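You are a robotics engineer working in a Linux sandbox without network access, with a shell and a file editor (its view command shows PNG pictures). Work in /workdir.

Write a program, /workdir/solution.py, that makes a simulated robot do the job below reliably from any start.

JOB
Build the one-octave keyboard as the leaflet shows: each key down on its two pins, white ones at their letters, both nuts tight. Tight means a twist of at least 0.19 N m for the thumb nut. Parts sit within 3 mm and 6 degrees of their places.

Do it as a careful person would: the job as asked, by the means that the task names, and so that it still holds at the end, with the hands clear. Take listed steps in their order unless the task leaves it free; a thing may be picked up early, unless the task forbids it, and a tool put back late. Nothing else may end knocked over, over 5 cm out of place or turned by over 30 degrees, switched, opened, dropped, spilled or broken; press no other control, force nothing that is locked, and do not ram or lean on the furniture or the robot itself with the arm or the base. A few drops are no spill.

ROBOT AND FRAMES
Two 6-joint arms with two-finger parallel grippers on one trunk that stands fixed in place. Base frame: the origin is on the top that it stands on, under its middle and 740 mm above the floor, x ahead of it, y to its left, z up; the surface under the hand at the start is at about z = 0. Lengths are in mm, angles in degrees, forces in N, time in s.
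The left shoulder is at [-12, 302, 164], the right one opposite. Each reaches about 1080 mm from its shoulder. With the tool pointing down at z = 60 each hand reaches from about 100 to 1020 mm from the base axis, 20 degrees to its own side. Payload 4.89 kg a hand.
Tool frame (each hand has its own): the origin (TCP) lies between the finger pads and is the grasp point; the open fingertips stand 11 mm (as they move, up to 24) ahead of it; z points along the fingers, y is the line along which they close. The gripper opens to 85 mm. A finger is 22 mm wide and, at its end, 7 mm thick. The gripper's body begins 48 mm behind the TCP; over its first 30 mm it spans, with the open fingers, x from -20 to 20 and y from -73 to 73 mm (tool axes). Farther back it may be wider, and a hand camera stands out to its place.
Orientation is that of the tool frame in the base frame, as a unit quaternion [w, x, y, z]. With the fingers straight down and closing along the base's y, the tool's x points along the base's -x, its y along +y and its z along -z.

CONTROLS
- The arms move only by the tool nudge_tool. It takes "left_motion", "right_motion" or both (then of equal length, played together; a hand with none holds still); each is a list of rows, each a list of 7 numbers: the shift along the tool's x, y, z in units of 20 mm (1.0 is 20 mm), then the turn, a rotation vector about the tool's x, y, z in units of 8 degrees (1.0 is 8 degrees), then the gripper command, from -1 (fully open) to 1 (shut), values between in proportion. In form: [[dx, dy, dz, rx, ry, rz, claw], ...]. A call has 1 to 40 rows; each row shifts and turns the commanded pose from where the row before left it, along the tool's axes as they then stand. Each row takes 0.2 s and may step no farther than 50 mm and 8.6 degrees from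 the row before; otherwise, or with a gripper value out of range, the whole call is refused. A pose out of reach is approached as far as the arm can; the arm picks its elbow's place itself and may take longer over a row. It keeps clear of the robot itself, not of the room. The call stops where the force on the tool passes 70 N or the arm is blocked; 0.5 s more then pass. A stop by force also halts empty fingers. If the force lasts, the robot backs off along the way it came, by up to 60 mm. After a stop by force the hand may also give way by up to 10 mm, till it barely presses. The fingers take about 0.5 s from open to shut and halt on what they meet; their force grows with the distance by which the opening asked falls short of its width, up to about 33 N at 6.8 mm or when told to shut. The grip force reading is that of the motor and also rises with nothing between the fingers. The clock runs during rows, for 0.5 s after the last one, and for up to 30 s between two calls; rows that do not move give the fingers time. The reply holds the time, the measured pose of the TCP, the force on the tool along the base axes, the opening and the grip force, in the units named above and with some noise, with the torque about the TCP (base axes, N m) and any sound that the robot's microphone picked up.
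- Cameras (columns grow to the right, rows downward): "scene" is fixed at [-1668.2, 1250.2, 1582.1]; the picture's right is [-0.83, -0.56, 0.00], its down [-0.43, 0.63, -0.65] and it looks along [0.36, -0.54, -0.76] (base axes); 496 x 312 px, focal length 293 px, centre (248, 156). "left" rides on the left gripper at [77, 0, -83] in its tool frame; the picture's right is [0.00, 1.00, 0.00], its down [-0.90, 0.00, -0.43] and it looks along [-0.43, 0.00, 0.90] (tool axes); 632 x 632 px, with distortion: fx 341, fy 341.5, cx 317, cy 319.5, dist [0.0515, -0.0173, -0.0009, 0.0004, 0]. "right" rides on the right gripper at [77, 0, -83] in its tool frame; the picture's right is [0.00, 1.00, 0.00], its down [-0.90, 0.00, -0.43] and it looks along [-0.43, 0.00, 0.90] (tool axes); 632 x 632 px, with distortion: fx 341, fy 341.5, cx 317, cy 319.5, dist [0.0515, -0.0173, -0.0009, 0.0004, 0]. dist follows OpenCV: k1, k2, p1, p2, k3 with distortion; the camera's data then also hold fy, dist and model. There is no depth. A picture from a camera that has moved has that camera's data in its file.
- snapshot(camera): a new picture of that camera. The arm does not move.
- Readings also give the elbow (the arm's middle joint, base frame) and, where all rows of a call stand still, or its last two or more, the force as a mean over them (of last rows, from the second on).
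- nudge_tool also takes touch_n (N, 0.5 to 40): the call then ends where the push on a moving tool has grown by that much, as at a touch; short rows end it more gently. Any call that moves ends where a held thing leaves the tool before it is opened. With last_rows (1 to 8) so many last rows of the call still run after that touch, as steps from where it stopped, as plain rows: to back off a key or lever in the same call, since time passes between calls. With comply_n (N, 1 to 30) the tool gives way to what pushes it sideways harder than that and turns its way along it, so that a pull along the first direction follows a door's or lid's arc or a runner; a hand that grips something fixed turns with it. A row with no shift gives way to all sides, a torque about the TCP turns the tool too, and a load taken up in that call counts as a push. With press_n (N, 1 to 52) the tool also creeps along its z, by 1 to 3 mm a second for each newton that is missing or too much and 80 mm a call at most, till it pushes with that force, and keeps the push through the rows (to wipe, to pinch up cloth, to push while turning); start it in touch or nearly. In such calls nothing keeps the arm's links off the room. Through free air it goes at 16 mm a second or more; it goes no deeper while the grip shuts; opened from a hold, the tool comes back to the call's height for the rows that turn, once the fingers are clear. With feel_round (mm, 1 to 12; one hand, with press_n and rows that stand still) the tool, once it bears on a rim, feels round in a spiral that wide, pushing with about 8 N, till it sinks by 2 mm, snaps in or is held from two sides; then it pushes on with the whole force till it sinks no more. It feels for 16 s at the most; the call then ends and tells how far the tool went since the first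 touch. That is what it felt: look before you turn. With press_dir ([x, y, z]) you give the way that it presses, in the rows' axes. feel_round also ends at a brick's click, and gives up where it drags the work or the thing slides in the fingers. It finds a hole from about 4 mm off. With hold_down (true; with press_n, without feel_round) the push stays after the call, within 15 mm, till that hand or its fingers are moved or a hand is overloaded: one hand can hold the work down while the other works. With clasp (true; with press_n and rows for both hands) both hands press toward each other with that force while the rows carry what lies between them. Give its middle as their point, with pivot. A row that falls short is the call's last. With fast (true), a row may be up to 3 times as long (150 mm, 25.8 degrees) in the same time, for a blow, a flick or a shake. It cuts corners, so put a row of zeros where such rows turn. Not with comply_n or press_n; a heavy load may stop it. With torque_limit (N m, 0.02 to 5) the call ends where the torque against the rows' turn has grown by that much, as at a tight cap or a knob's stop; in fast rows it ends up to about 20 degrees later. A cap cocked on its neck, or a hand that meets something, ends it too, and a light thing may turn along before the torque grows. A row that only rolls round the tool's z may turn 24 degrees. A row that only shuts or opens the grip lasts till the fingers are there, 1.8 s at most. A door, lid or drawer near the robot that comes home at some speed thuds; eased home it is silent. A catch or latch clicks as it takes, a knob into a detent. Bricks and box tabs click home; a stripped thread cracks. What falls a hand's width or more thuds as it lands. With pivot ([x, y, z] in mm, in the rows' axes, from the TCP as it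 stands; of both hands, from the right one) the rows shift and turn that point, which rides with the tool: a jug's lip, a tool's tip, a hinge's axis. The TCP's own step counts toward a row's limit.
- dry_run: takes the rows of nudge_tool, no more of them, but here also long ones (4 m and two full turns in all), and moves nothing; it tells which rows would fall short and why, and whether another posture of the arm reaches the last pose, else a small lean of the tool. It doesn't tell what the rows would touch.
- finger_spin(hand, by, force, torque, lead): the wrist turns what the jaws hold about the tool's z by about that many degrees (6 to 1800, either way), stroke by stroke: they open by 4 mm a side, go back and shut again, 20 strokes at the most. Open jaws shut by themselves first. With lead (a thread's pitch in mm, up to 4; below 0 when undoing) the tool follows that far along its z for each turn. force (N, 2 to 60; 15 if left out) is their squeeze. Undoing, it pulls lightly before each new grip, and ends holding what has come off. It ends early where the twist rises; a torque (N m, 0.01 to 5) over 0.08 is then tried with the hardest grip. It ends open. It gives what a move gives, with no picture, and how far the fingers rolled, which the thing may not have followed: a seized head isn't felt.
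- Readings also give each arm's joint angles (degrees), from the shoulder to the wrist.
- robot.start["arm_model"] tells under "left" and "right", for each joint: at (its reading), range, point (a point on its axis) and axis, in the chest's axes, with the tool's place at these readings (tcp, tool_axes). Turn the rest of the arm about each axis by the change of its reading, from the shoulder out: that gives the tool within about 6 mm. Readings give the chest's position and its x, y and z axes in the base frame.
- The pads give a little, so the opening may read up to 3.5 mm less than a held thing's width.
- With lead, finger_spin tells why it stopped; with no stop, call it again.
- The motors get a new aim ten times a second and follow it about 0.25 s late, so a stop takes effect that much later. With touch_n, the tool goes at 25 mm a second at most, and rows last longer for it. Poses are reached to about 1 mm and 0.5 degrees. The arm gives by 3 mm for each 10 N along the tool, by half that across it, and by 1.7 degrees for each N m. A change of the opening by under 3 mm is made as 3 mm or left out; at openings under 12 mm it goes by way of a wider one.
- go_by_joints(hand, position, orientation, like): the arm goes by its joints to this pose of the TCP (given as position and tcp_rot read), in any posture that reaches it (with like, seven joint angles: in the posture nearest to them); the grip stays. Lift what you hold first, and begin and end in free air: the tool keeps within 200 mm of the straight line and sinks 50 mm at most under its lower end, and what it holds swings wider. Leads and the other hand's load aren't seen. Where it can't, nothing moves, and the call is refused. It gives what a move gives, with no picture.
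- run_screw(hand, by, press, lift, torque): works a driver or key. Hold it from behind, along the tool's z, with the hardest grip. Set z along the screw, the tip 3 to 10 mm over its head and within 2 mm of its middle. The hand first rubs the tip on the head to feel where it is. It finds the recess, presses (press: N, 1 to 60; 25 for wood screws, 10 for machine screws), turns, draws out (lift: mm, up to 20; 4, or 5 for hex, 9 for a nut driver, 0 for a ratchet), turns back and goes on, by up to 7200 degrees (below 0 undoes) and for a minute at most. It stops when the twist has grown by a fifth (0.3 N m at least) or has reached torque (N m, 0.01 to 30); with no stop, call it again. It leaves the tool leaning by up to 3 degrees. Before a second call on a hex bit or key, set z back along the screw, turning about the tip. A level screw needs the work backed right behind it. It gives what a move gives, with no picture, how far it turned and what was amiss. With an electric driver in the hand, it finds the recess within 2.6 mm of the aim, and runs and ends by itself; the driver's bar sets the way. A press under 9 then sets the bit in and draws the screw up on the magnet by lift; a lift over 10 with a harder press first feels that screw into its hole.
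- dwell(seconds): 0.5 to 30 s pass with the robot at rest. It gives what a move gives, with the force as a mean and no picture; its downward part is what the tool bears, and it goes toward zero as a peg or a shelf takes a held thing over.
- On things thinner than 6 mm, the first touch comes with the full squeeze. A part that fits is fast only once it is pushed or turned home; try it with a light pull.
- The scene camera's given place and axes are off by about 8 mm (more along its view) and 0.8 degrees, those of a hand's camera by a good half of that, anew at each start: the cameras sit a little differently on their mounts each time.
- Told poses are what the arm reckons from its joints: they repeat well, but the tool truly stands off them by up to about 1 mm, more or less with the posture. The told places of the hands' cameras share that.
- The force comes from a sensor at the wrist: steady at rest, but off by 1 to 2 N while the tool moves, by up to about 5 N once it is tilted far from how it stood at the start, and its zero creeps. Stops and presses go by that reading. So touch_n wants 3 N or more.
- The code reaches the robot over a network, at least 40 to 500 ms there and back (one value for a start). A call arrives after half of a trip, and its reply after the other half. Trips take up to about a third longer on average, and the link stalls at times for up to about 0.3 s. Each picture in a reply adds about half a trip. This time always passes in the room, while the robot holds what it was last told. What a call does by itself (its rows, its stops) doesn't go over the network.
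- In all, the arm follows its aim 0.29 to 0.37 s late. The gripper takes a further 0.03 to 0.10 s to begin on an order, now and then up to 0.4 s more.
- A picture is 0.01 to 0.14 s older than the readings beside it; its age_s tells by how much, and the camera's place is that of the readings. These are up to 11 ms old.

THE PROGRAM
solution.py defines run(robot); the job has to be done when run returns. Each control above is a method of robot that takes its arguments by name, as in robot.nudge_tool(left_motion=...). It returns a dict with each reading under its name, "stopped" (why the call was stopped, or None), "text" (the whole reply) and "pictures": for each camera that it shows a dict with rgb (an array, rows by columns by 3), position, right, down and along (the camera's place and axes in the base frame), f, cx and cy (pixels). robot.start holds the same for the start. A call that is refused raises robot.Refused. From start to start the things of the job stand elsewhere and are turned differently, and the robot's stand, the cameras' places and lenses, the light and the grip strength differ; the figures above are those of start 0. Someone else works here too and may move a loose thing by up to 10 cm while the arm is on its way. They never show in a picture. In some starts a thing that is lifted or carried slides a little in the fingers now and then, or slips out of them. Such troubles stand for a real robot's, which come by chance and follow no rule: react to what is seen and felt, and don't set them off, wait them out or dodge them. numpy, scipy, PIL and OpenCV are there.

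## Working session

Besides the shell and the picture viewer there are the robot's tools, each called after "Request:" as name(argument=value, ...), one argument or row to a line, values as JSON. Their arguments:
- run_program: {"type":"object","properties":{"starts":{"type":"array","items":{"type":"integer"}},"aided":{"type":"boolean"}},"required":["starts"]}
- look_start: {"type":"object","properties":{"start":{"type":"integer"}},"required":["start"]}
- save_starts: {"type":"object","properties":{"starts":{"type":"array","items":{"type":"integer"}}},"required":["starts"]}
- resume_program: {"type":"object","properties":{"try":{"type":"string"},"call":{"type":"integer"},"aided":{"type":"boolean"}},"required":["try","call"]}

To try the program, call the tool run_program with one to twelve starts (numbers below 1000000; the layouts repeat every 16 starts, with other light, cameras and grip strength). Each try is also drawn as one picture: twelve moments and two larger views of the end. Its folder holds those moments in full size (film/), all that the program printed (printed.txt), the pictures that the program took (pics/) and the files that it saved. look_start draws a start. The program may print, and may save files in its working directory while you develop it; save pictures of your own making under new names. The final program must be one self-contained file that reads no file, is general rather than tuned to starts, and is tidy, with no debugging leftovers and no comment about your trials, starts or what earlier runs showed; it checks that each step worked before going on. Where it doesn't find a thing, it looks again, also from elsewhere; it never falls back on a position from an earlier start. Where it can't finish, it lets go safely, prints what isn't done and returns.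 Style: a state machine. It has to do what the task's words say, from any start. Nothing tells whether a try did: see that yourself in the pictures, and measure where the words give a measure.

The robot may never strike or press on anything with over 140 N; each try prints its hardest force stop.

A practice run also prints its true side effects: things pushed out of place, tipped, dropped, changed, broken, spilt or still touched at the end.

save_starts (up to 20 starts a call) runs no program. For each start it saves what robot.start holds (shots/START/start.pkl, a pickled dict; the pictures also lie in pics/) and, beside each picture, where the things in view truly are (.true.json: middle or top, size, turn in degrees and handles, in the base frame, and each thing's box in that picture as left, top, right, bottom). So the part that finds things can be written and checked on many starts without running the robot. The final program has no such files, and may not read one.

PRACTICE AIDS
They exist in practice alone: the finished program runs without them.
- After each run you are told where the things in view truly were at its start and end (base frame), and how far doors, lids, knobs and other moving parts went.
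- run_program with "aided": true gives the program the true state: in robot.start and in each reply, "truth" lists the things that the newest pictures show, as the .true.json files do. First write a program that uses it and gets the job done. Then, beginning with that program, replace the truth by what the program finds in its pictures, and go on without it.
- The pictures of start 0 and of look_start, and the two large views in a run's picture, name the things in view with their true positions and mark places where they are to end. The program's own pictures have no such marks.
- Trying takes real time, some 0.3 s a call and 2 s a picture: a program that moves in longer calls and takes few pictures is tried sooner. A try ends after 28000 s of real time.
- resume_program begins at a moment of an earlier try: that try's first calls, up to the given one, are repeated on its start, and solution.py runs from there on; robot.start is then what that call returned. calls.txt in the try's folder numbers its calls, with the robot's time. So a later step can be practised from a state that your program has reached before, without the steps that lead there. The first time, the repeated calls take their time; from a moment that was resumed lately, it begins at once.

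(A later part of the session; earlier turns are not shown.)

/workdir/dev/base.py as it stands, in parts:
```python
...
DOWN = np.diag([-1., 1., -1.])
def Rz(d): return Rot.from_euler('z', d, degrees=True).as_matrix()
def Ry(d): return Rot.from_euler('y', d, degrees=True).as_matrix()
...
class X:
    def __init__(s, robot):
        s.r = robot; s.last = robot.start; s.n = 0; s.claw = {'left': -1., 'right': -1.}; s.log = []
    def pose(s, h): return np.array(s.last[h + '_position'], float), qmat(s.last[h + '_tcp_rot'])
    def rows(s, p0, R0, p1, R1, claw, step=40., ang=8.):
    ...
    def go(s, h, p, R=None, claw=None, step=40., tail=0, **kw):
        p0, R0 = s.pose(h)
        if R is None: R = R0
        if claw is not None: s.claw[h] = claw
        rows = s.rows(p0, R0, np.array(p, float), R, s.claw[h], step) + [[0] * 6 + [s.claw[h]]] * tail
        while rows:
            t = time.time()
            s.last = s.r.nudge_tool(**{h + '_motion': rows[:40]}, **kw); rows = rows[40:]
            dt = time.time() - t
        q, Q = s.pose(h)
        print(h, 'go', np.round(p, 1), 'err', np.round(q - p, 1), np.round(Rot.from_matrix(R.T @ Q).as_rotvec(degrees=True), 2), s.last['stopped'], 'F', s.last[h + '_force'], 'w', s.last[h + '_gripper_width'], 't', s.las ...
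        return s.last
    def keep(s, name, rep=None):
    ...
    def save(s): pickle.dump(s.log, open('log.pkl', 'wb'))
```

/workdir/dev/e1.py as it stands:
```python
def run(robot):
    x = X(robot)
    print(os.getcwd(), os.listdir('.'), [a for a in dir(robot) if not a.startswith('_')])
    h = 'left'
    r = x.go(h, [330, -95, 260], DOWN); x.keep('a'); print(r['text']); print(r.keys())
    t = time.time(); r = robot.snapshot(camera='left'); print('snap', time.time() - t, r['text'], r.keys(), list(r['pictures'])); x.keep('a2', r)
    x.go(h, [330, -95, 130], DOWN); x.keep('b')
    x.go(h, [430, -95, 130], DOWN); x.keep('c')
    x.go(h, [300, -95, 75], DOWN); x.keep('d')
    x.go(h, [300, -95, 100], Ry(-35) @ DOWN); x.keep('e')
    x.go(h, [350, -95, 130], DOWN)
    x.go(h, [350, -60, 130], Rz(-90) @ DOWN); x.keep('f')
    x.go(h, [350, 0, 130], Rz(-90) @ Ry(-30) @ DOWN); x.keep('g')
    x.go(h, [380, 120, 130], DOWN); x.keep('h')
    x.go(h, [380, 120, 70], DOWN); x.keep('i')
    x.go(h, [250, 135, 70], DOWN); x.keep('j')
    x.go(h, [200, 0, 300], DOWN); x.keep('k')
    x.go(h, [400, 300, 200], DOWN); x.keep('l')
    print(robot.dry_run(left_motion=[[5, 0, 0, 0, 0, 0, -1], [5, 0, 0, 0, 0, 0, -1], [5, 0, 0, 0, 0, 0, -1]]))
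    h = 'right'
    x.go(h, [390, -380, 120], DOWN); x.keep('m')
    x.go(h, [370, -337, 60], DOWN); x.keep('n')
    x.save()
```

View /workdir/runs/003_start4/film.png

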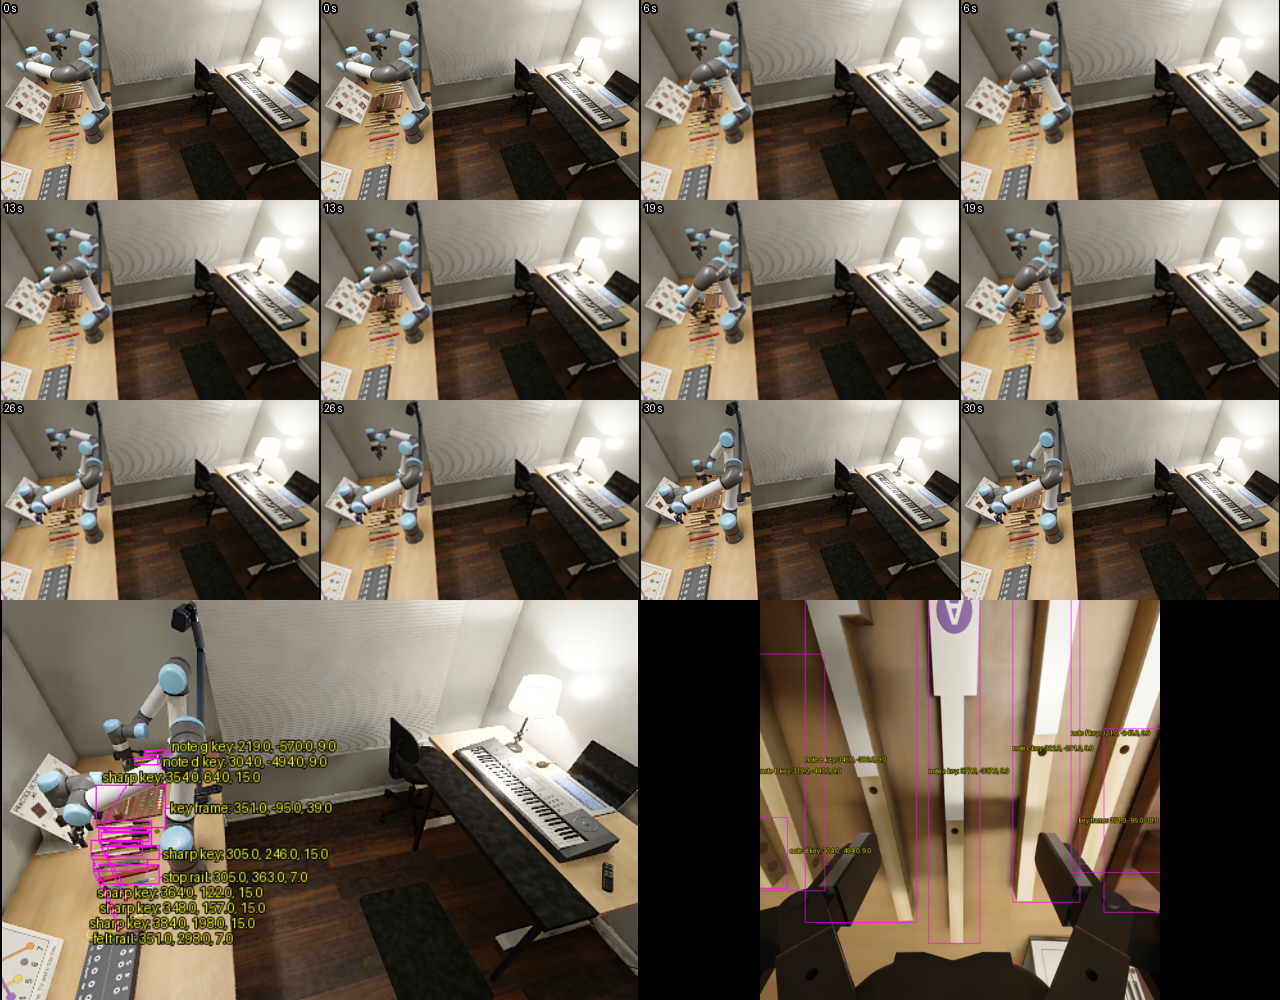

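```bash
cd /workdir; cat >> dev/base.py <<'EOF'
    def snap(s, h, name=''):
        r = s.r.snapshot(camera=h)
        rep = dict(s.last); rep['pictures'] = r['pictures']; rep['hand'] = h
        if 'truth' in r: rep['truth'] = r['truth']
        s.log.append((name, rep)); return r['pictures'][h]
EOF
sed -i "s/x.keep('\([a-z]\)')/x.snap(h,'\1')/; /print(os.getcwd/d; /t = time.time(); r = robot.snapshot/d; /dry_run/d; s/; print(r\['text'\]); print(r.keys())//" dev/e1.py
python3 - <<'EOF'
s=open('/workdir/dev/e1.py').read()
s=s.replace("    x.save()\n","""    for k in range(4): x.go(h, [370, -337, 60], DOWN)
    for k in range(3):
        r = robot.nudge_tool(right_motion=[[0,0,0,0,0,0,-1]]); print(r['right_position'], r['right_tcp_rot'])
    for k in range(6):
        r = robot.nudge_tool(right_motion=[[0,0.015,0,0,0,0,-1]]); print(r['right_position'], r['right_tcp_rot'])
    for k in range(4):
        r = robot.nudge_tool(right_motion=[[0,0,-0.25,0,0,0,-1]]); print(r['right_position'], r['right_tcp_rot'])
    x.last = r
    x.go(h, [370, -337, 60], DOWN, claw=0.6, tail=3); x.snap(h,'o')
    x.save()
""")
open('/workdir/dev/e1.py','w').write(s)
EOF
cat dev/base.py dev/e1.py > solution.py
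```

```text
(no output)
```

Request:
run_program(
  starts=[4],
)

```text
start 4: the program ran to its end; ended at 51 s after 48 calls; force stops 0; side effects: none; picture: runs/004_start4/film.png
truly, at the start (base frame, mm): key frame middle [351.0, -95.0, 39.0], turned -90.0 degrees; note c key middle [322.0, -291.0, 9.0], turned -88.0 degrees; sharp key middle [354.0, 64.0, 15.0], turned -95.0 degrees; note d key middle [304.0, -494.0, 9.0], turned -89.0 degrees; sharp key middle [364.0, 122.0, 15.0], turned -90.0 degrees; note e key middle [345.0, -386.0, 9.0], turned -87.0 degrees; note f key middle [321.0, -245.0, 9.0], turned -90.0 degrees; sharp key middle [348.0, 157.0, 15.0], turned -90.0 degrees; note g key middle [219.0, -570.0, 9.0], turned -99.0 degrees; sharp key middle [384.0, 198.0, 15.0], turned -88.0 degrees; note a key middle [377.0, -337.0, 9.0], turned -90.0 degrees; sharp key middle [305.0, 246.0, 15.0], turned -93.0 degrees; note b key middle [319.0, -447.0, 9.0], turned -93.0 degrees; felt rail middle [351.0, 298.0, 7.0], turned 175.0 degrees; stop rail middle [305.0, 363.0, 7.0], turned 3.0 degrees; thumb nut middle [213.0, 135.0, 7.0], turned 180.0 degrees
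truly, at the end (base frame, mm): key frame middle [351.0, -95.0, 39.0], turned -90.0 degrees; note c key middle [322.0, -291.0, 9.0], turned -88.0 degrees; sharp key middle [354.0, 64.0, 15.0], turned -95.0 degrees; note d key middle [304.0, -494.0, 9.0], turned -89.0 degrees; sharp key middle [364.0, 122.0, 15.0], turned -90.0 degrees; note e key middle [345.0, -386.0, 9.0], turned -87.0 degrees; note f key middle [321.0, -245.0, 9.0], turned -90.0 degrees; sharp key middle [348.0, 157.0, 15.0], turned -90.0 degrees; note g key middle [219.0, -570.0, 9.0], turned -99.0 degrees; sharp key middle [384.0, 198.0, 15.0], turned -88.0 degrees; note a key middle [377.0, -337.0, 9.0], turned -90.0 degrees; sharp key middle [305.0, 246.0, 15.0], turned -93.0 degrees; note b key middle [319.0, -447.0, 9.0], turned -93.0 degrees; felt rail middle [351.0, 298.0, 7.0], turned 175.0 degrees; stop rail middle [305.0, 363.0, 7.0], turned 3.0 degrees; blue patch lead middle [343.0, 438.0, 3.0]
0.2  0.3 -0.1] [ 0.34 -0.11  0.  ] None F [0.0, -0.1, 0.0] w 85.2 t 6.6 real 1.6 []
left go [300 -95 100] err [0.3 0.  0.9] [-0.04  0.2   0.25] None F [-0.4, 1.0, 1.1] w 85.2 t 8.7 real 1.8 []
left go [350 -95 130] err [-0.4 -0.7 -0.4] [ 0.23 -0.11  0.11] None F [0.1, 0.1, -0.2] w 85.2 t 10.7 real 1.7 []
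left go [350 -60 130] err [-0.1  0.3 -0.4] [-0.    0.16 -0.4 ] None F [0.2, -0.5, -0.2] w 85.2 t 13.9 real 3.2 []
left go [350   0 130] err [0.2 0.2 0. ] [-0.06  0.1   0.1 ] None F [0.1, -1.2, -0.6] w 85.2 t 15.8 real 1.8 []
left go [380 120 130] err [-0.1  0.   0. ] [0.11 0.23 0.11] None F [-0.4, -0.2, -0.1] w 85.2 t 19.3 real 3.3 []
left go [380 120  70] err [ 0.5  0.3 -0.1] [0.11 0.34 0.23] None F [-0.2, 0.3, 0.4] w 85.2 t 20.8 real 1.4 []
left go [250 135  70] err [-0.1 -0.7 -1.1] [-0.23 -0.46 -0.46] None F [-0.1, -0.2, 0.1] w 85.2 t 22.6 real 1.6 []
left go [200   0 300] err [-0.1  0.4  0.4] [ 0.   -0.11  0.23] None F [-0.1, 0.6, 0.0] w 85.2 t 25.1 real 2.5 []
left go [400 300 200] err [-0.7 -0.3 -1.3] [0.34 0.23 0.23] None F [-0.2, 0.0, -0.2] w 85.2 t 28.1 real 3.2 []
right go [ 390 -380  120] err [0.1 0.1 0.5] [0.11 0.23 0.  ] None F [-0.4, -0.1, 0.0] w 85.2 t 30.4 real 2.1 []
right go [ 370 -337   60] err [0.5 0.4 0.1] [-0.11 -0.23  0.  ] None F [0.2, 0.0, -0.1] w 85.2 t 31.8 real 1.2 []
right go [ 370 -337   60] err [-0.9 -0.2  0.2] [-0.23 -0.23  0.  ] None F [-0.1, -0.2, -0.3] w 85.2 t 33.0 real 1.0 []
right go [ 370 -337   60] err [ 0.5 -0.4 -0.9] [0.23 0.34 0.  ] None F [-0.1, -0.3, 0.1] w 85.2 t 34.0 real 1.0 []
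right go [ 370 -337   60] err [0.6 0.5 0.1] [-0.23 -0.23  0.  ] None F [-0.4, -0.6, 0.0] w 85.2 t 35.0 real 1.0 []
right go [ 370 -337   60] err [-0.9 -0.1  0.1] [0.34 0.   0.  ] None F [-0.1, -0.3, -0.3] w 85.2 t 36.0 real 0.9 []
[369.2, -337.0, 60.0] [0.0, 0.0, 1.0, -0.003]
[369.2, -337.0, 60.0] [0.0, 0.0, 1.0, -0.003]
[369.2, -337.0, 60.0] [0.0, 0.0, 1.0, -0.003]
[369.2, -337.0, 60.0] [0.0, 0.0, 1.0, -0.003]
[369.2, -337.0, 60.0] [0.0, 0.0, 1.0, -0.003]
[369.5, -335.9, 60.2] [0.0, 0.0, 1.0, -0.003]
[369.5, -335.9, 60.2] [0.0, 0.0, 1.0, -0.003]
[369.5, -335.9, 60.2] [-0.001, 0.0, 1.0, -0.003]
[369.8, -334.9, 59.9] [0.0, 0.0, 1.0, -0.003]
[369.8, -335.0, 65.1] [0.0, 0.0, 1.0, -0.003]
[369.6, -334.8, 70.2] [0.0, 0.0, 1.0, -0.003]
[369.7, -334.8, 75.2] [-0.001, 0.0, 1.0, -0.003]
[369.7, -334.8, 80.4] [0.0, 0.0, 1.0, -0.003]
right go [ 370 -337   60] err [-0.6 -0.2 -0.1] [0.   0.11 0.  ] None F [-0.3, 0.0, 0.2] w 16.8 t 50.8 real 1.7 []
```

```bash
cd /workdir; cat > dev/show.py <<'EOF'
import pickle,sys,cv2,numpy as np
def load(run):
    import glob
    d=glob.glob(f'/workdir/runs/{run}*')[0]
    return pickle.load(open(d+'/log.pkl','rb'))
def sheet(ims,cols,out,scale=1):
    ims=[cv2.resize(i,None,fx=scale,fy=scale,interpolation=cv2.INTER_CUBIC if scale>1 else cv2.INTER_AREA) if scale!=1 else i for i in ims]
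    while len(ims)%cols: ims.append(np.zeros_like(ims[0]))
    cv2.imwrite(out,np.vstack([np.hstack(ims[i:i+cols]) for i in range(0,len(ims),cols)])[:,:,::-1])
if __name__=='__main__':
    L=dict(load(sys.argv[1])); names=sys.argv[2].split(',')
    sheet([L[n]['pictures'][L[n]['hand']]['rgb'] for n in names],int(sys.argv[3]),'/workdir/v/s%s.png'%(sys.argv[5] if len(sys.argv)>5 else ''),float(sys.argv[4]))
EOF
python3 dev/show.py 004 b,c,d,e 2 1.3 1;python3 dev/show.py 004 f,g,i,j 2 1.3 2; python3 dev/show.py 004 k,l,m,o 2 1.1 3
```

```text
(no output)
```

View /workdir/v/s1.png

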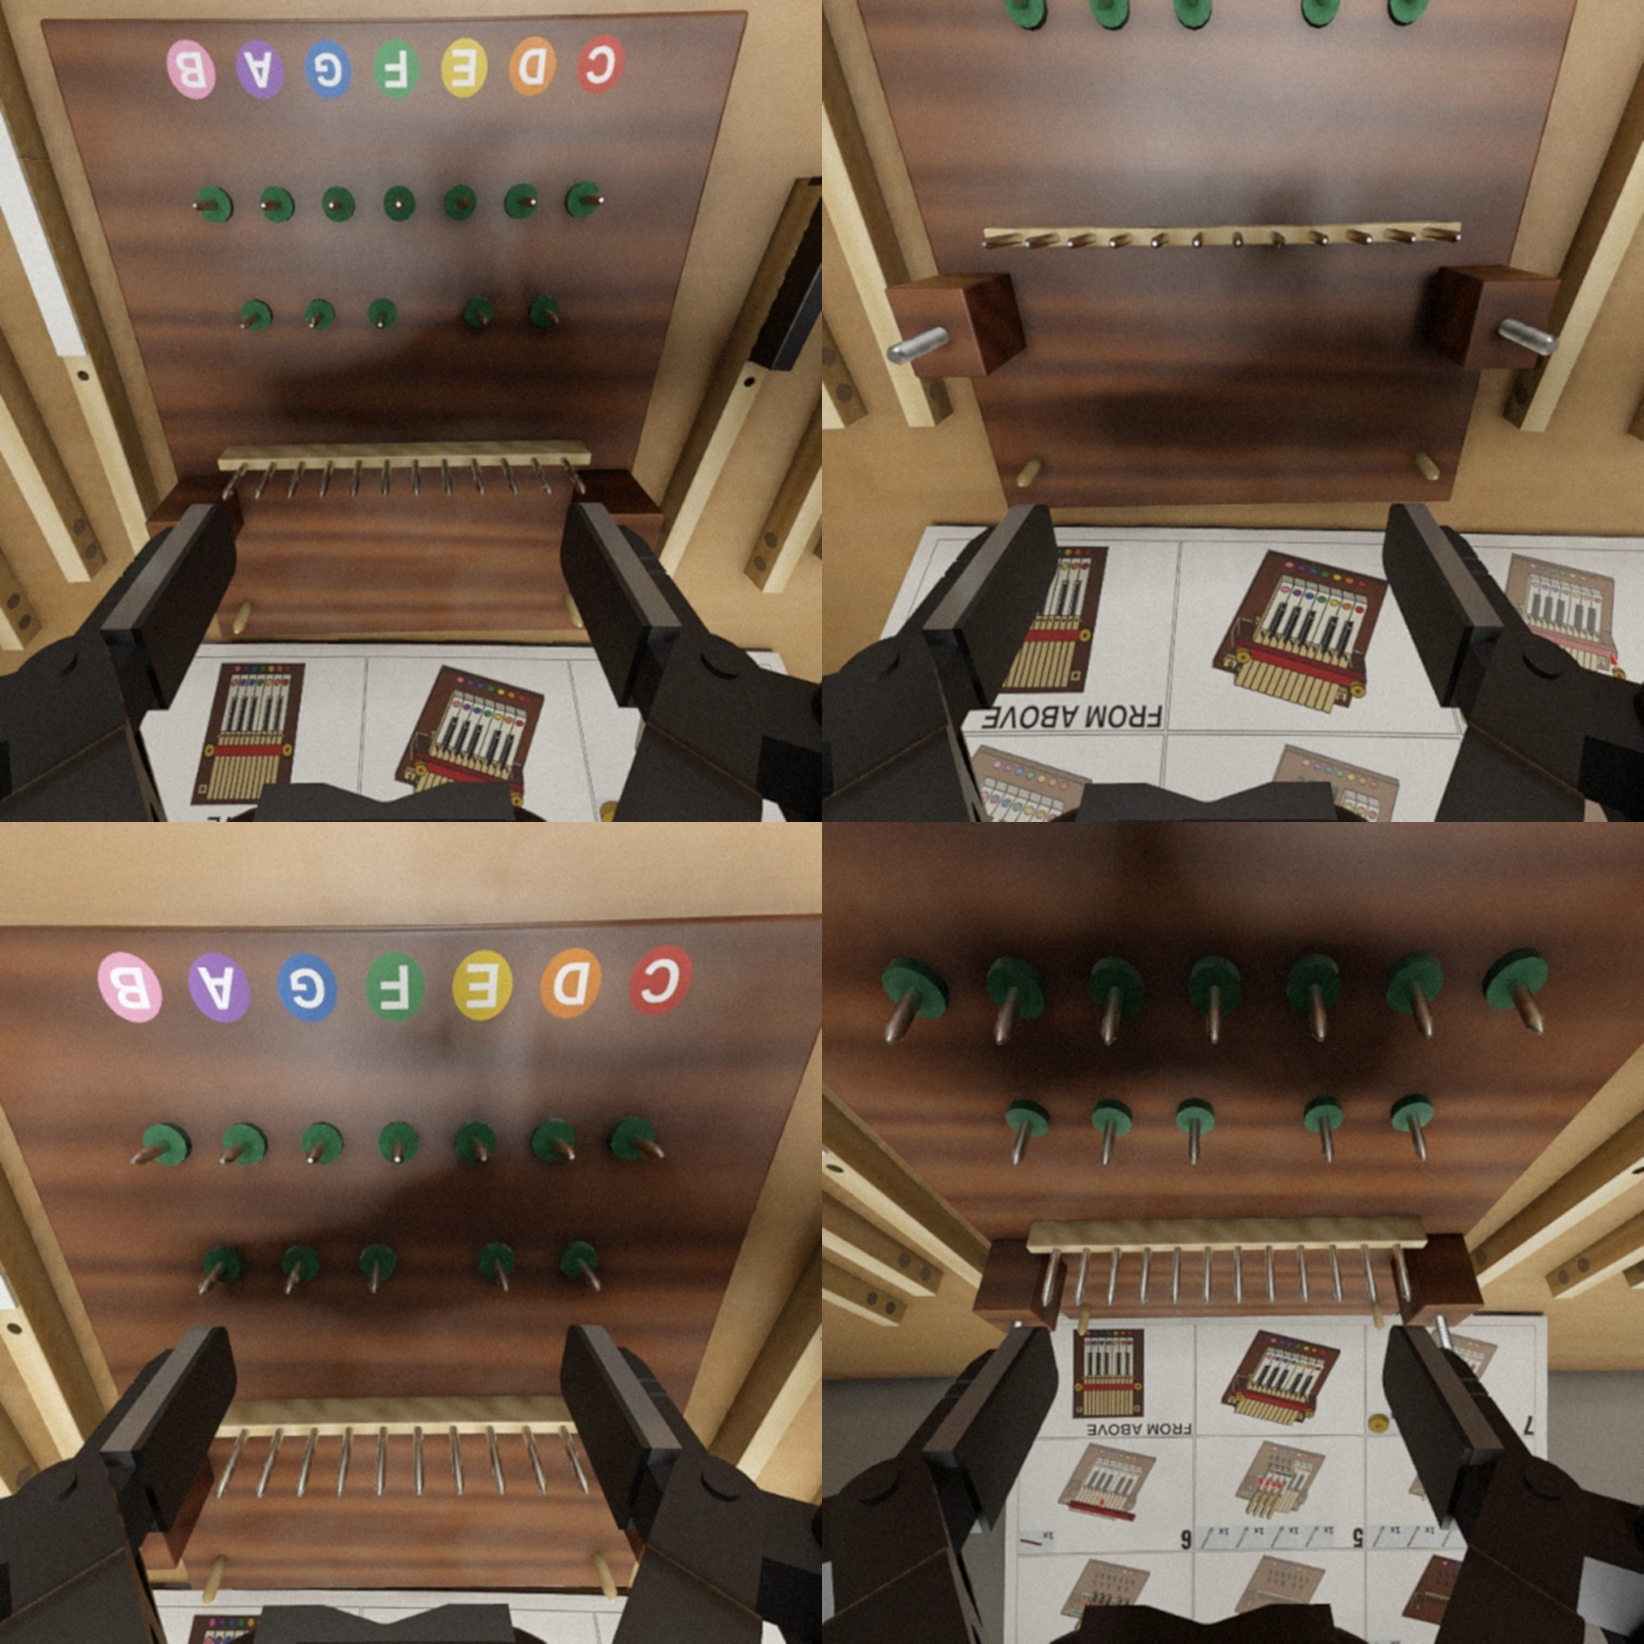

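View /workdir/v/s2.png

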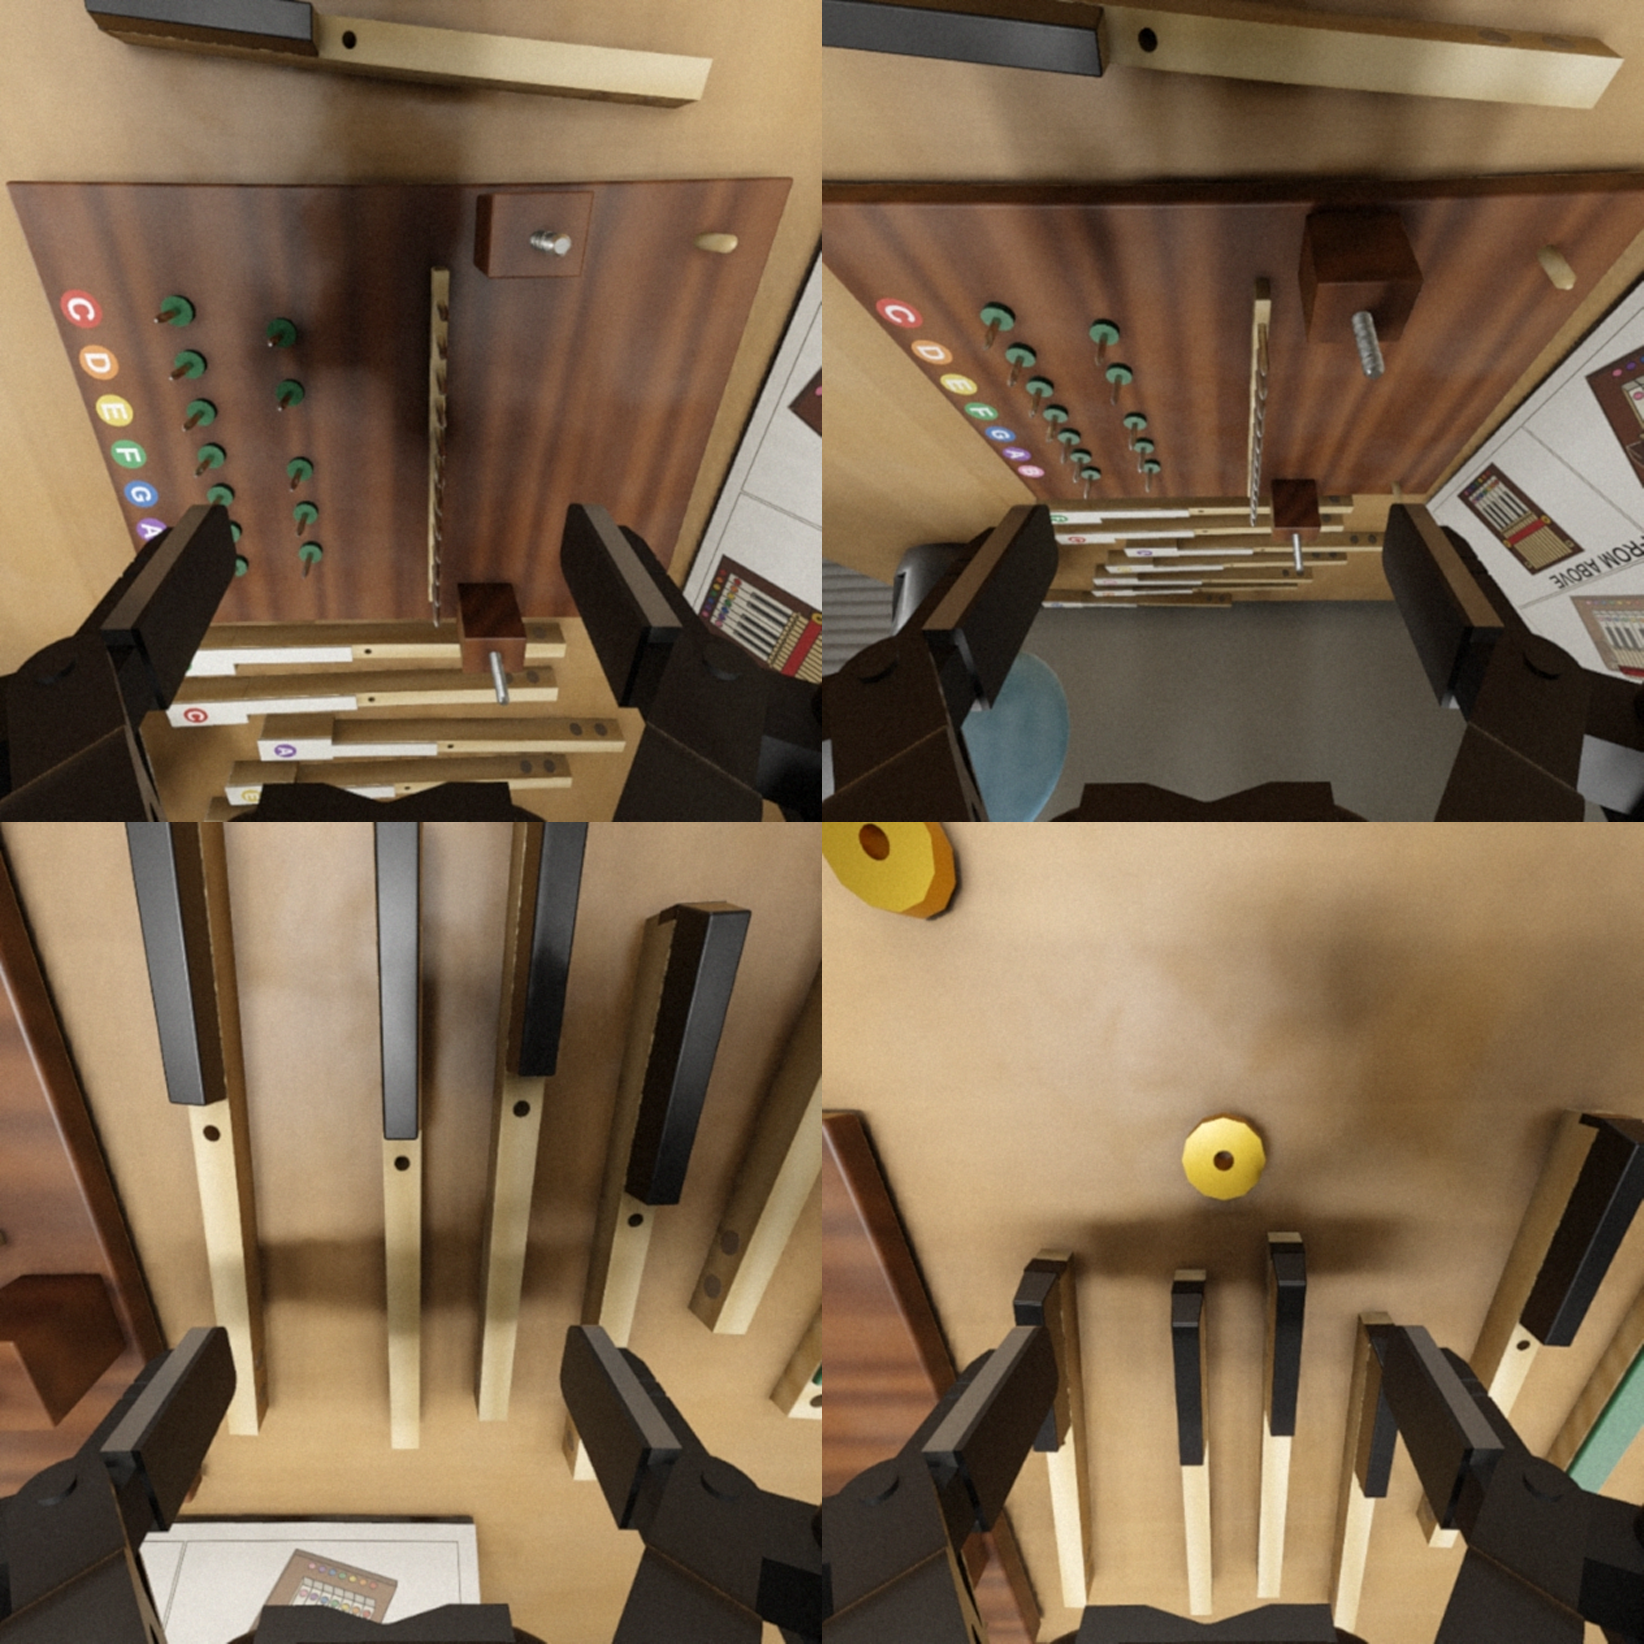

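View /workdir/v/s3.png

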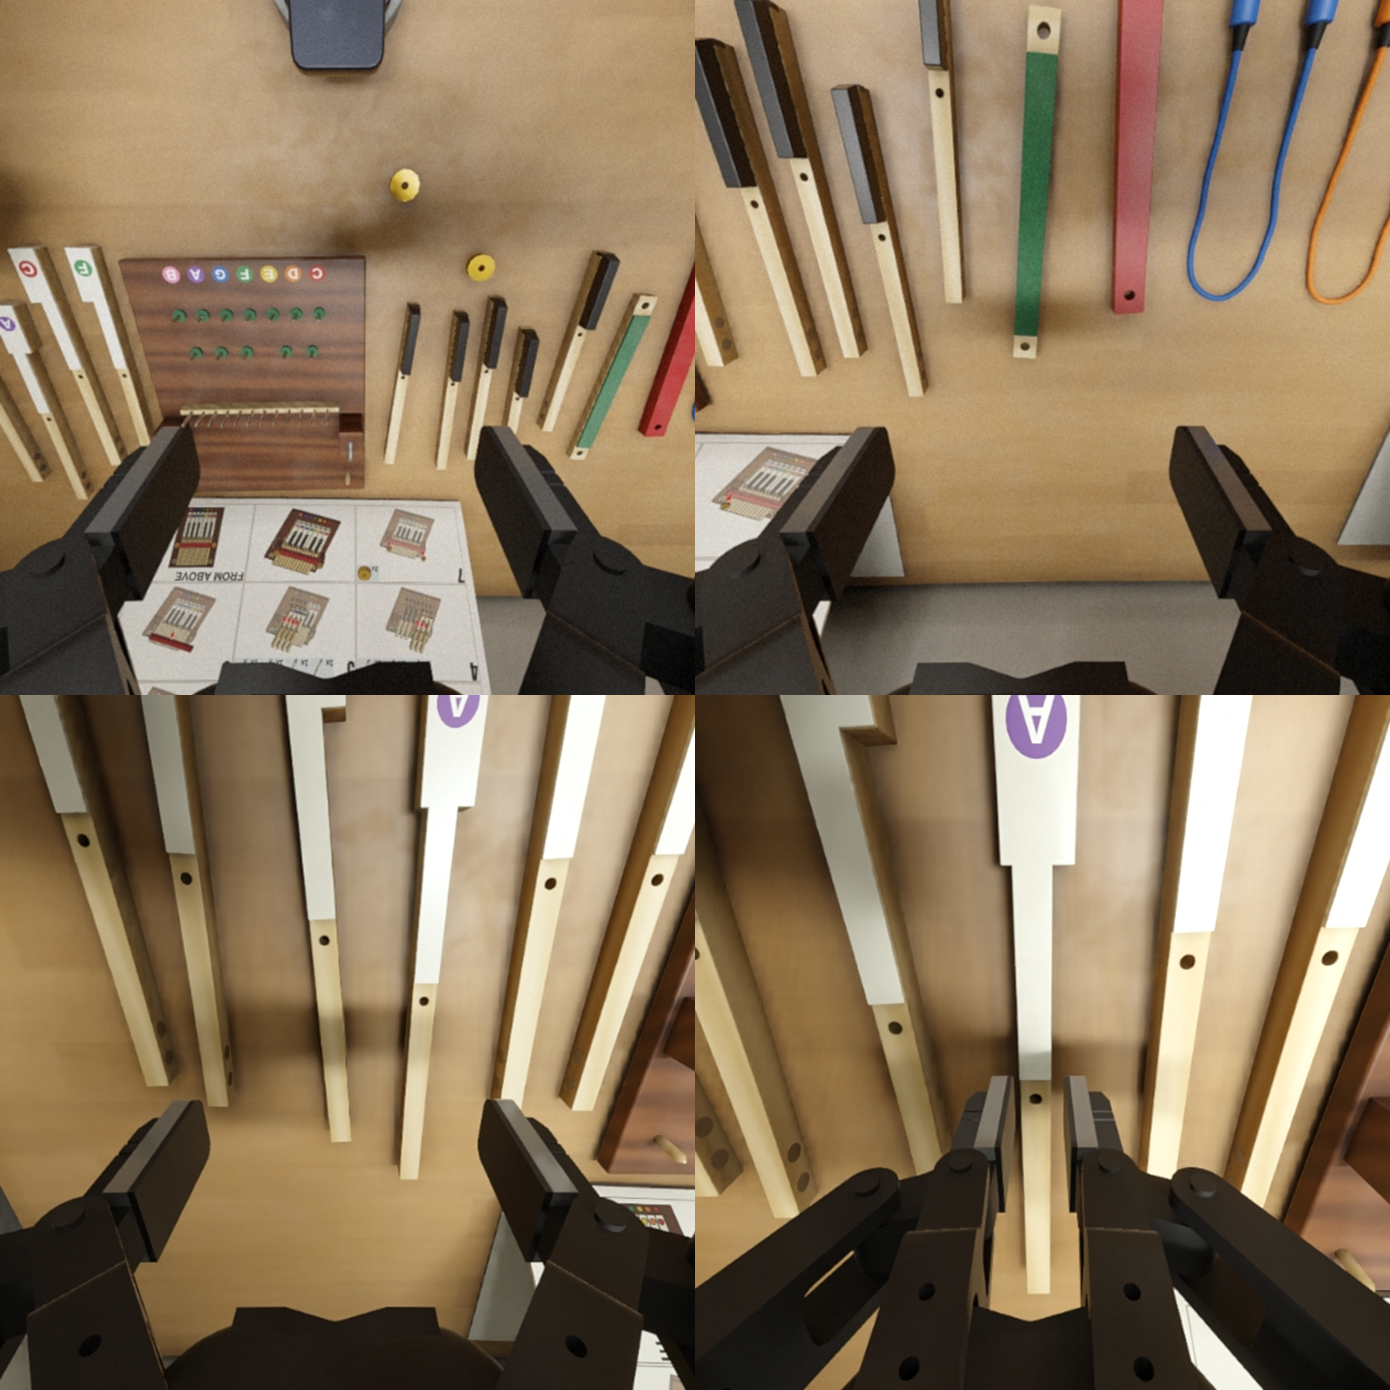

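```bash
cd /workdir; cat > dev/geo.py <<'EOF'
import numpy as np, cv2
from scipy.spatial.transform import Rotation as Rot
class Cam:
    def __init__(s,p,d=np.zeros(9)):
        s.rgb=p['rgb']; R=np.array([p['right'],p['down'],p['along']],float).T
        U,_,V=np.linalg.svd(R); R=U@V
        s.c=np.array(p['position'],float)+R@d[:3]; s.R=R@Rot.from_rotvec(d[3:6],degrees=True).as_matrix()
        s.fx=p['f']+d[6]; s.fy=p['fy']+d[6]; s.cx=p['cx']+d[7]; s.cy=p['cy']+d[8]; s.k=np.array(p['dist'],float)
        if len(d)>9: s.k[0]+=d[9]; s.k[1]+=d[10]
    def proj(s,P):
        q=(np.asarray(P,float)-s.c)@s.R; z=np.maximum(q[...,2],1); x=q[...,0]/z; y=q[...,1]/z; r=np.minimum(x*x+y*y,2.5)
        k1,k2,p1,p2,k3=s.k; g=1+r*(k1+r*(k2+r*k3))
        return np.stack([s.fx*(x*g+2*p1*x*y+p2*(r+2*x*x))+s.cx, s.fy*(y*g+p1*(r+2*y*y)+2*p2*x*y)+s.cy],-1)
    def ray(s,uv):
        K=np.array([[s.fx,0,s.cx],[0,s.fy,s.cy],[0,0,1]])
        n=cv2.undistortPoints(np.asarray(uv,float).reshape(-1,1,2),K,s.k).reshape(-1,2)
        return np.c_[n,np.ones(len(n))]@s.R.T
    def at(s,uv,z):
        d=s.ray(uv); return s.c+d*((z-s.c[2])/d[:,2])[:,None]
    def ortho(s,x0,x1,y0,y1,z,res):
        X,Y=np.meshgrid(np.arange(x0,x1,res),np.arange(y0,y1,res),indexing='ij')
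        uv=s.proj(np.stack([X,Y,np.full_like(X,z)],-1)).astype(np.float32)
        return cv2.remap(s.rgb,uv[...,0],uv[...,1],cv2.INTER_CUBIC)
def tri(cams,uvs):
    A=np.zeros((3,3));b=np.zeros(3)
    for c,uv in zip(cams,uvs):
        d=c.ray([uv])[0]; d/=np.linalg.norm(d); M=np.eye(3)-np.outer(d,d); A+=M; b+=M@c.c
    P=np.linalg.solve(A,b); return P,[np.round(c.proj(P)-uv,1) for c,uv in zip(cams,uvs)]
EOF
cd dev; python3 - <<'EOF'
from show import *; from geo import *
L=dict(load('004')); C={n:Cam(L[n]['pictures'][L[n]['hand']]) for n in L}
s=1.3
def P(n,x,y):
    off={'b':(0,0),'c':(822,0),'d':(0,822),'e':(822,822),'f':(0,0),'g':(822,0)}[n]
    return C[n],(np.array([x,y])-off+.5)/s-.5
def T(name,*obs):
    c,u=zip(*[P(*o) for o in obs]); p,e=tri(c,u); print(name,np.round(p-[351,-95,0],1),[list(map(float,a)) for a in e])
T('C',('b',600,64),('d',660,980),('f',81,309),('g',899,313))
T('F',('b',396,68),('d',395,986),('f',128,455),('g',981,415))
T('B',('b',191,69),('d',129,987),('g',1031,471))
T('pC',('b',584,199),('d',633,1138),('e',1517,981),('f',177,310),('g',996,316))
T('pCs',('b',545,309),('d',579,1258),('e',1412,1113),('f',281,331),('g',1104,333))
T('pAs',('b',256,314),('d',221,1264),('e',1028,1118),('f',310,552),('g',1150,467))
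T('tipC',('b',602,200),('d',662,1155),('e',1541,1032),('f',156,321),('g',987,346))
T('studL',('c',1551,346),('f',562,244),('g',1375,371))
T('pegL',('c',1436,476),('f',735,243),('g',1570,286))
T('balC',('c',1460,237),('e',1409,1300),('f',444,318))
T('balB',('c',984,244),('e',1045,1302),('f',437,626),('g',1253,525))
T('cornFL',('b',747,11),('f',8,182))
T('cornBL',('c',1450,499),('f',792,178))
EOF
```

```text
C [-140.1   67.7   16.4] [[7.1, -6.2], [5.9, -8.8], [6.2, 2.7], [6.8, 1.5]]
F [-138.9   -3.6   19.3] [[5.3, -5.9], [3.2, -7.3], [3.6, 3.2], [4.4, 0.4]]
B [-137.8  -75.3   18. ] [[2.5, -4.2], [0.6, -6.2], [4.5, 1.4]]
pC [-98.4  68.1  19.3] [[5.0, -4.3], [3.3, -6.0], [7.3, -2.9], [6.1, 3.6], [6.8, 2.9]]
pCs [-56.5  58.6  18.8] [[3.5, -3.3], [2.0, -4.3], [4.7, -1.0], [4.5, 5.0], [4.1, 1.9]]
pAs [-55.6 -65.1  20.6] [[3.4, -4.4], [2.5, -5.6], [0.8, 1.7], [2.1, 3.5], [2.3, 1.4]]
tipC [-97.8  68.   36.8] [[4.9, -4.0], [3.3, -6.5], [7.3, -2.4], [7.6, 2.9], [5.4, 3.3]]
studL [43.1 99.9 74. ] [[3.5, -4.8], [3.1, 4.4], [2.2, -2.1]]
pegL [119.6  96.3  32.2] [[1.6, -2.1], [1.6, 4.1], [1.9, -2.1]]
balC [12.7 73.7 54.1] [[2.1, -4.4], [3.0, -1.8], [5.4, 4.4]]
balB [ 13.4 -79.8  54.6] [[2.6, -7.1], [-1.5, -0.4], [2.1, 2.1], [2.0, 0.1]]
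cornFL [-154.2  115.    13.7] [[7.2, -6.4], [7.1, 3.9]]
cornBL [152.4 120.2   5.3] [[-0.2, -1.9], [3.4, -0.1]]
```

```bash
cd /workdir; python3 - <<'EOF'
s=open('dev/base.py').read()
s=s.replace("s.log = []\n","s.log = []; s.cmd = {h: s.pose(h) for h in s.claw}\n",1)
s=s.replace("p0, R0 = s.pose(h)\n        if R is None","p0, R0 = s.cmd[h]\n        if R is None")
s=s.replace("        q, Q = s.pose(h)\n","        q, Q = s.pose(h)\n        s.cmd[h] = (q, Q) if s.last['stopped'] else (np.array(p, float), R)\n")
s=s.replace("s.last['time'], 'real %.1f' % dt, list(s.last.get('pictures', {})))","s.last['time'], 'J', s.last[h + '_joint angles'])")
open('dev/base.py','w').write(s)
EOF
cat > dev/e2.py <<'EOF'
def run(robot):
    x = X(robot)
    x.go('left', [330, 450, 330], DOWN)
    h = 'right'
    c = np.array([351., -95., 0])
    views = [((-10,0,180),0,0),((-20,0,130),0,0),((80,0,130),0,0),((-50,0,80),0,0),((20,20,100),0,0),((0,-40,130),30,0),((0,-30,130),60,0),((-20,-20,130),90,0),((-20,-90,130),90,-25),
             ((-40,0,150),130,0),((-40,0,150),170,0),((-90,0,110),170,0),((-40,0,180),100,0),((0,30,130),-30,0),((0,30,130),-60,0),((-20,20,130),-90,0),((-20,90,130),-90,-25),((-20,0,130),-120,0),((-50,0,110),0,-30),((20,0,120),0,-30),((0,0,170),0,20)]
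    x.go(h, c + [0, 0, 250], DOWN)
    for i, (p, yaw, pitch) in enumerate(views):
        x.go(h, c + p, Rz(yaw) @ Ry(pitch) @ DOWN); x.snap(h, 'v%d' % i)
    x.go(h, c + [0, 0, 150], DOWN)
    rng = np.random.default_rng(0)
    for k in range(6):
        x.go(h, c + [0, 0, 150] + rng.normal(size=3) * 10, DOWN)
        x.go(h, c + [0, 0, 150], DOWN, tail=2 * (k % 2))
    for k in range(3):
        x.go(h, c + [0, 0, 170], DOWN)
        x.go(h, c + [0, 0, 150], DOWN, step=2)
    x.save()
EOF
cat dev/base.py dev/e2.py > solution.py
```

```text
(no output)
```

Request:
run_program(
  starts=[4],
)

```text
start 4: the program ran to its end; ended at 77 s after 63 calls; force stops 0; side effects: none; picture: runs/005_start4/film.png
truly, at the start (base frame, mm): key frame middle [351.0, -95.0, 39.0], turned -90.0 degrees; note c key middle [322.0, -291.0, 9.0], turned -88.0 degrees; sharp key middle [354.0, 64.0, 15.0], turned -95.0 degrees; note d key middle [304.0, -494.0, 9.0], turned -89.0 degrees; sharp key middle [364.0, 122.0, 15.0], turned -90.0 degrees; note e key middle [345.0, -386.0, 9.0], turned -87.0 degrees; note f key middle [321.0, -245.0, 9.0], turned -90.0 degrees; sharp key middle [348.0, 157.0, 15.0], turned -90.0 degrees; note g key middle [219.0, -570.0, 9.0], turned -99.0 degrees; sharp key middle [384.0, 198.0, 15.0], turned -88.0 degrees; note a key middle [377.0, -337.0, 9.0], turned -90.0 degrees; sharp key middle [305.0, 246.0, 15.0], turned -93.0 degrees; note b key middle [319.0, -447.0, 9.0], turned -93.0 degrees; felt rail middle [351.0, 298.0, 7.0], turned 175.0 degrees; stop rail middle [305.0, 363.0, 7.0], turned 3.0 degrees; thumb nut middle [213.0, 135.0, 7.0], turned 180.0 degrees
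truly, at the end (base frame, mm): key frame middle [351.0, -95.0, 39.0], turned -90.0 degrees; note c key middle [322.0, -291.0, 9.0], turned -88.0 degrees; sharp key middle [354.0, 64.0, 15.0], turned -95.0 degrees; sharp key middle [364.0, 122.0, 15.0], turned -90.0 degrees; note e key middle [345.0, -386.0, 9.0], turned -87.0 degrees; note f key middle [321.0, -245.0, 9.0], turned -90.0 degrees; sharp key middle [348.0, 157.0, 15.0], turned -90.0 degrees; sharp key middle [384.0, 198.0, 15.0], turned -88.0 degrees; note a key middle [377.0, -337.0, 9.0], turned -90.0 degrees; sharp key middle [305.0, 246.0, 15.0], turned -93.0 degrees; felt rail middle [351.0, 298.0, 7.0], turned 175.0 degrees; stop rail middle [305.0, 363.0, 7.0], turned 3.0 degrees; thumb nut middle [213.0, 135.0, 7.0], turned 180.0 degrees; keyboard leaflet middle [624.0, -58.0, 133.0], turned -92.0 degrees; blue patch lead middle [343.0, 438.0, 3.0]; orange patch lead middle [343.0, 520.0, 3.0]
3, 0.0] w 85.2 t 53.8 J [30.3, -3.3, 0.0, 123.3, 120.1, 90.0, 30.4]
right go [ 352.  -100.4  153.6] err [0.4 0.8 0.9] [-0.11 -0.11  0.11] None F [-0.2, 0.3, -0.3] w 85.2 t 54.8 J [29.6, -4.1, 0.0, 123.4, 119.5, 89.9, 29.7]
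right go [351. -95. 150.] err [-0.1  0.7  0.3] [-0.11 -0.11  0.11] None F [-0.3, -0.2, -0.1] w 85.2 t 56.2 J [30.3, -3.3, 0.0, 123.3, 120.2, 90.0, 30.4]
right go [364.  -85.5 143. ] err [-0.   0.8  0.4] [ 0.   -0.11  0.11] None F [0.0, 0.1, 0.2] w 85.2 t 57.2 J [30.6, -0.4, 0.0, 121.7, 121.4, 90.0, 30.6]
right go [351. -95. 150.] err [-0.1  1.2  0.4] [-0.11 -0.23  0.11] None F [0.3, 0.2, -0.2] w 85.2 t 58.2 J [30.4, -3.3, 0.0, 123.3, 120.2, 90.0, 30.5]
right go [ 338.3 -101.2  150.4] err [-0.2  0.5  0.4] [-0.11 -0.23  0.11] None F [0.3, -0.2, -0.3] w 85.2 t 59.2 J [30.5, -5.3, 0.0, 125.1, 120.0, 90.0, 30.6]
right go [351. -95. 150.] err [-0.1  0.2  0.2] [-0.11 -0.11  0.11] None F [0.0, -0.4, -0.1] w 85.2 t 60.7 J [30.3, -3.3, 0.0, 123.3, 120.2, 90.0, 30.4]
right go [327.7 -97.2 137.5] err [0.5 0.4 0.8] [-0.11 -0.23  0.11] None F [0.4, -0.1, -0.5] w 85.2 t 61.6 J [31.7, -4.7, 0.0, 126.7, 122.2, 90.0, 31.8]
right go [351. -95. 150.] err [0.1 0.6 0.9] [-0.11 -0.11  0.11] None F [-0.2, -0.5, -0.5] w 85.2 t 62.7 J [30.3, -3.3, 0.0, 123.2, 120.1, 90.0, 30.4]
right go [ 343.7 -100.4  146.8] err [0.3 0.3 0.8] [-0.11 -0.23  0.11] None F [0.1, -0.2, -0.2] w 85.2 t 63.7 J [30.1, -4.4, 0.0, 124.8, 120.6, 90.0, 30.2]
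right go [351. -95. 150.] err [-0.5  0.8  0.6] [-0.11 -0.11  0.11] None F [-0.4, -0.4, -0.4] w 85.2 t 65.1 J [30.4, -3.3, 0.0, 123.3, 120.1, 90.0, 30.5]
right go [351. -95. 170.] err [-0.5  0.8  0.2] [-0.11 -0.11  0.11] None F [0.0, 0.2, -0.4] w 85.2 t 66.1 J [30.4, -4.9, 0.0, 121.5, 116.8, 90.0, 30.4]
right go [351. -95. 150.] err [0.5 0.7 0.7] [-0.11 -0.11  0.11] None F [-0.3, 0.0, 0.1] w 85.2 t 68.9 J [30.3, -3.3, 0.0, 123.2, 120.1, 90.0, 30.4]
right go [351. -95. 170.] err [0.5 0.7 0.8] [-0.11 -0.23  0.11] None F [-0.2, 0.0, -0.5] w 85.2 t 69.9 J [30.3, -4.8, 0.0, 121.3, 116.7, 90.0, 30.4]
right go [351. -95. 150.] err [-0.2  1.   0.8] [-0.11 -0.11  0.11] None F [-0.2, 0.0, 0.2] w 85.2 t 72.7 J [30.4, -3.3, 0.0, 123.3, 120.1, 90.0, 30.5]
right go [351. -95. 170.] err [0.  0.7 0.8] [-0.11 -0.23  0.11] None F [-0.5, 0.3, -0.2] w 85.2 t 73.7 J [30.3, -4.9, 0.0, 121.4, 116.7, 90.0, 30.4]
right go [351. -95. 150.] err [-0.1  0.9  0.5] [-0.11 -0.11  0.11] None F [-0.4, -0.3, 0.0] w 85.2 t 76.5 J [30.4, -3.3, 0.0, 123.3, 120.1, 90.0, 30.4]
```

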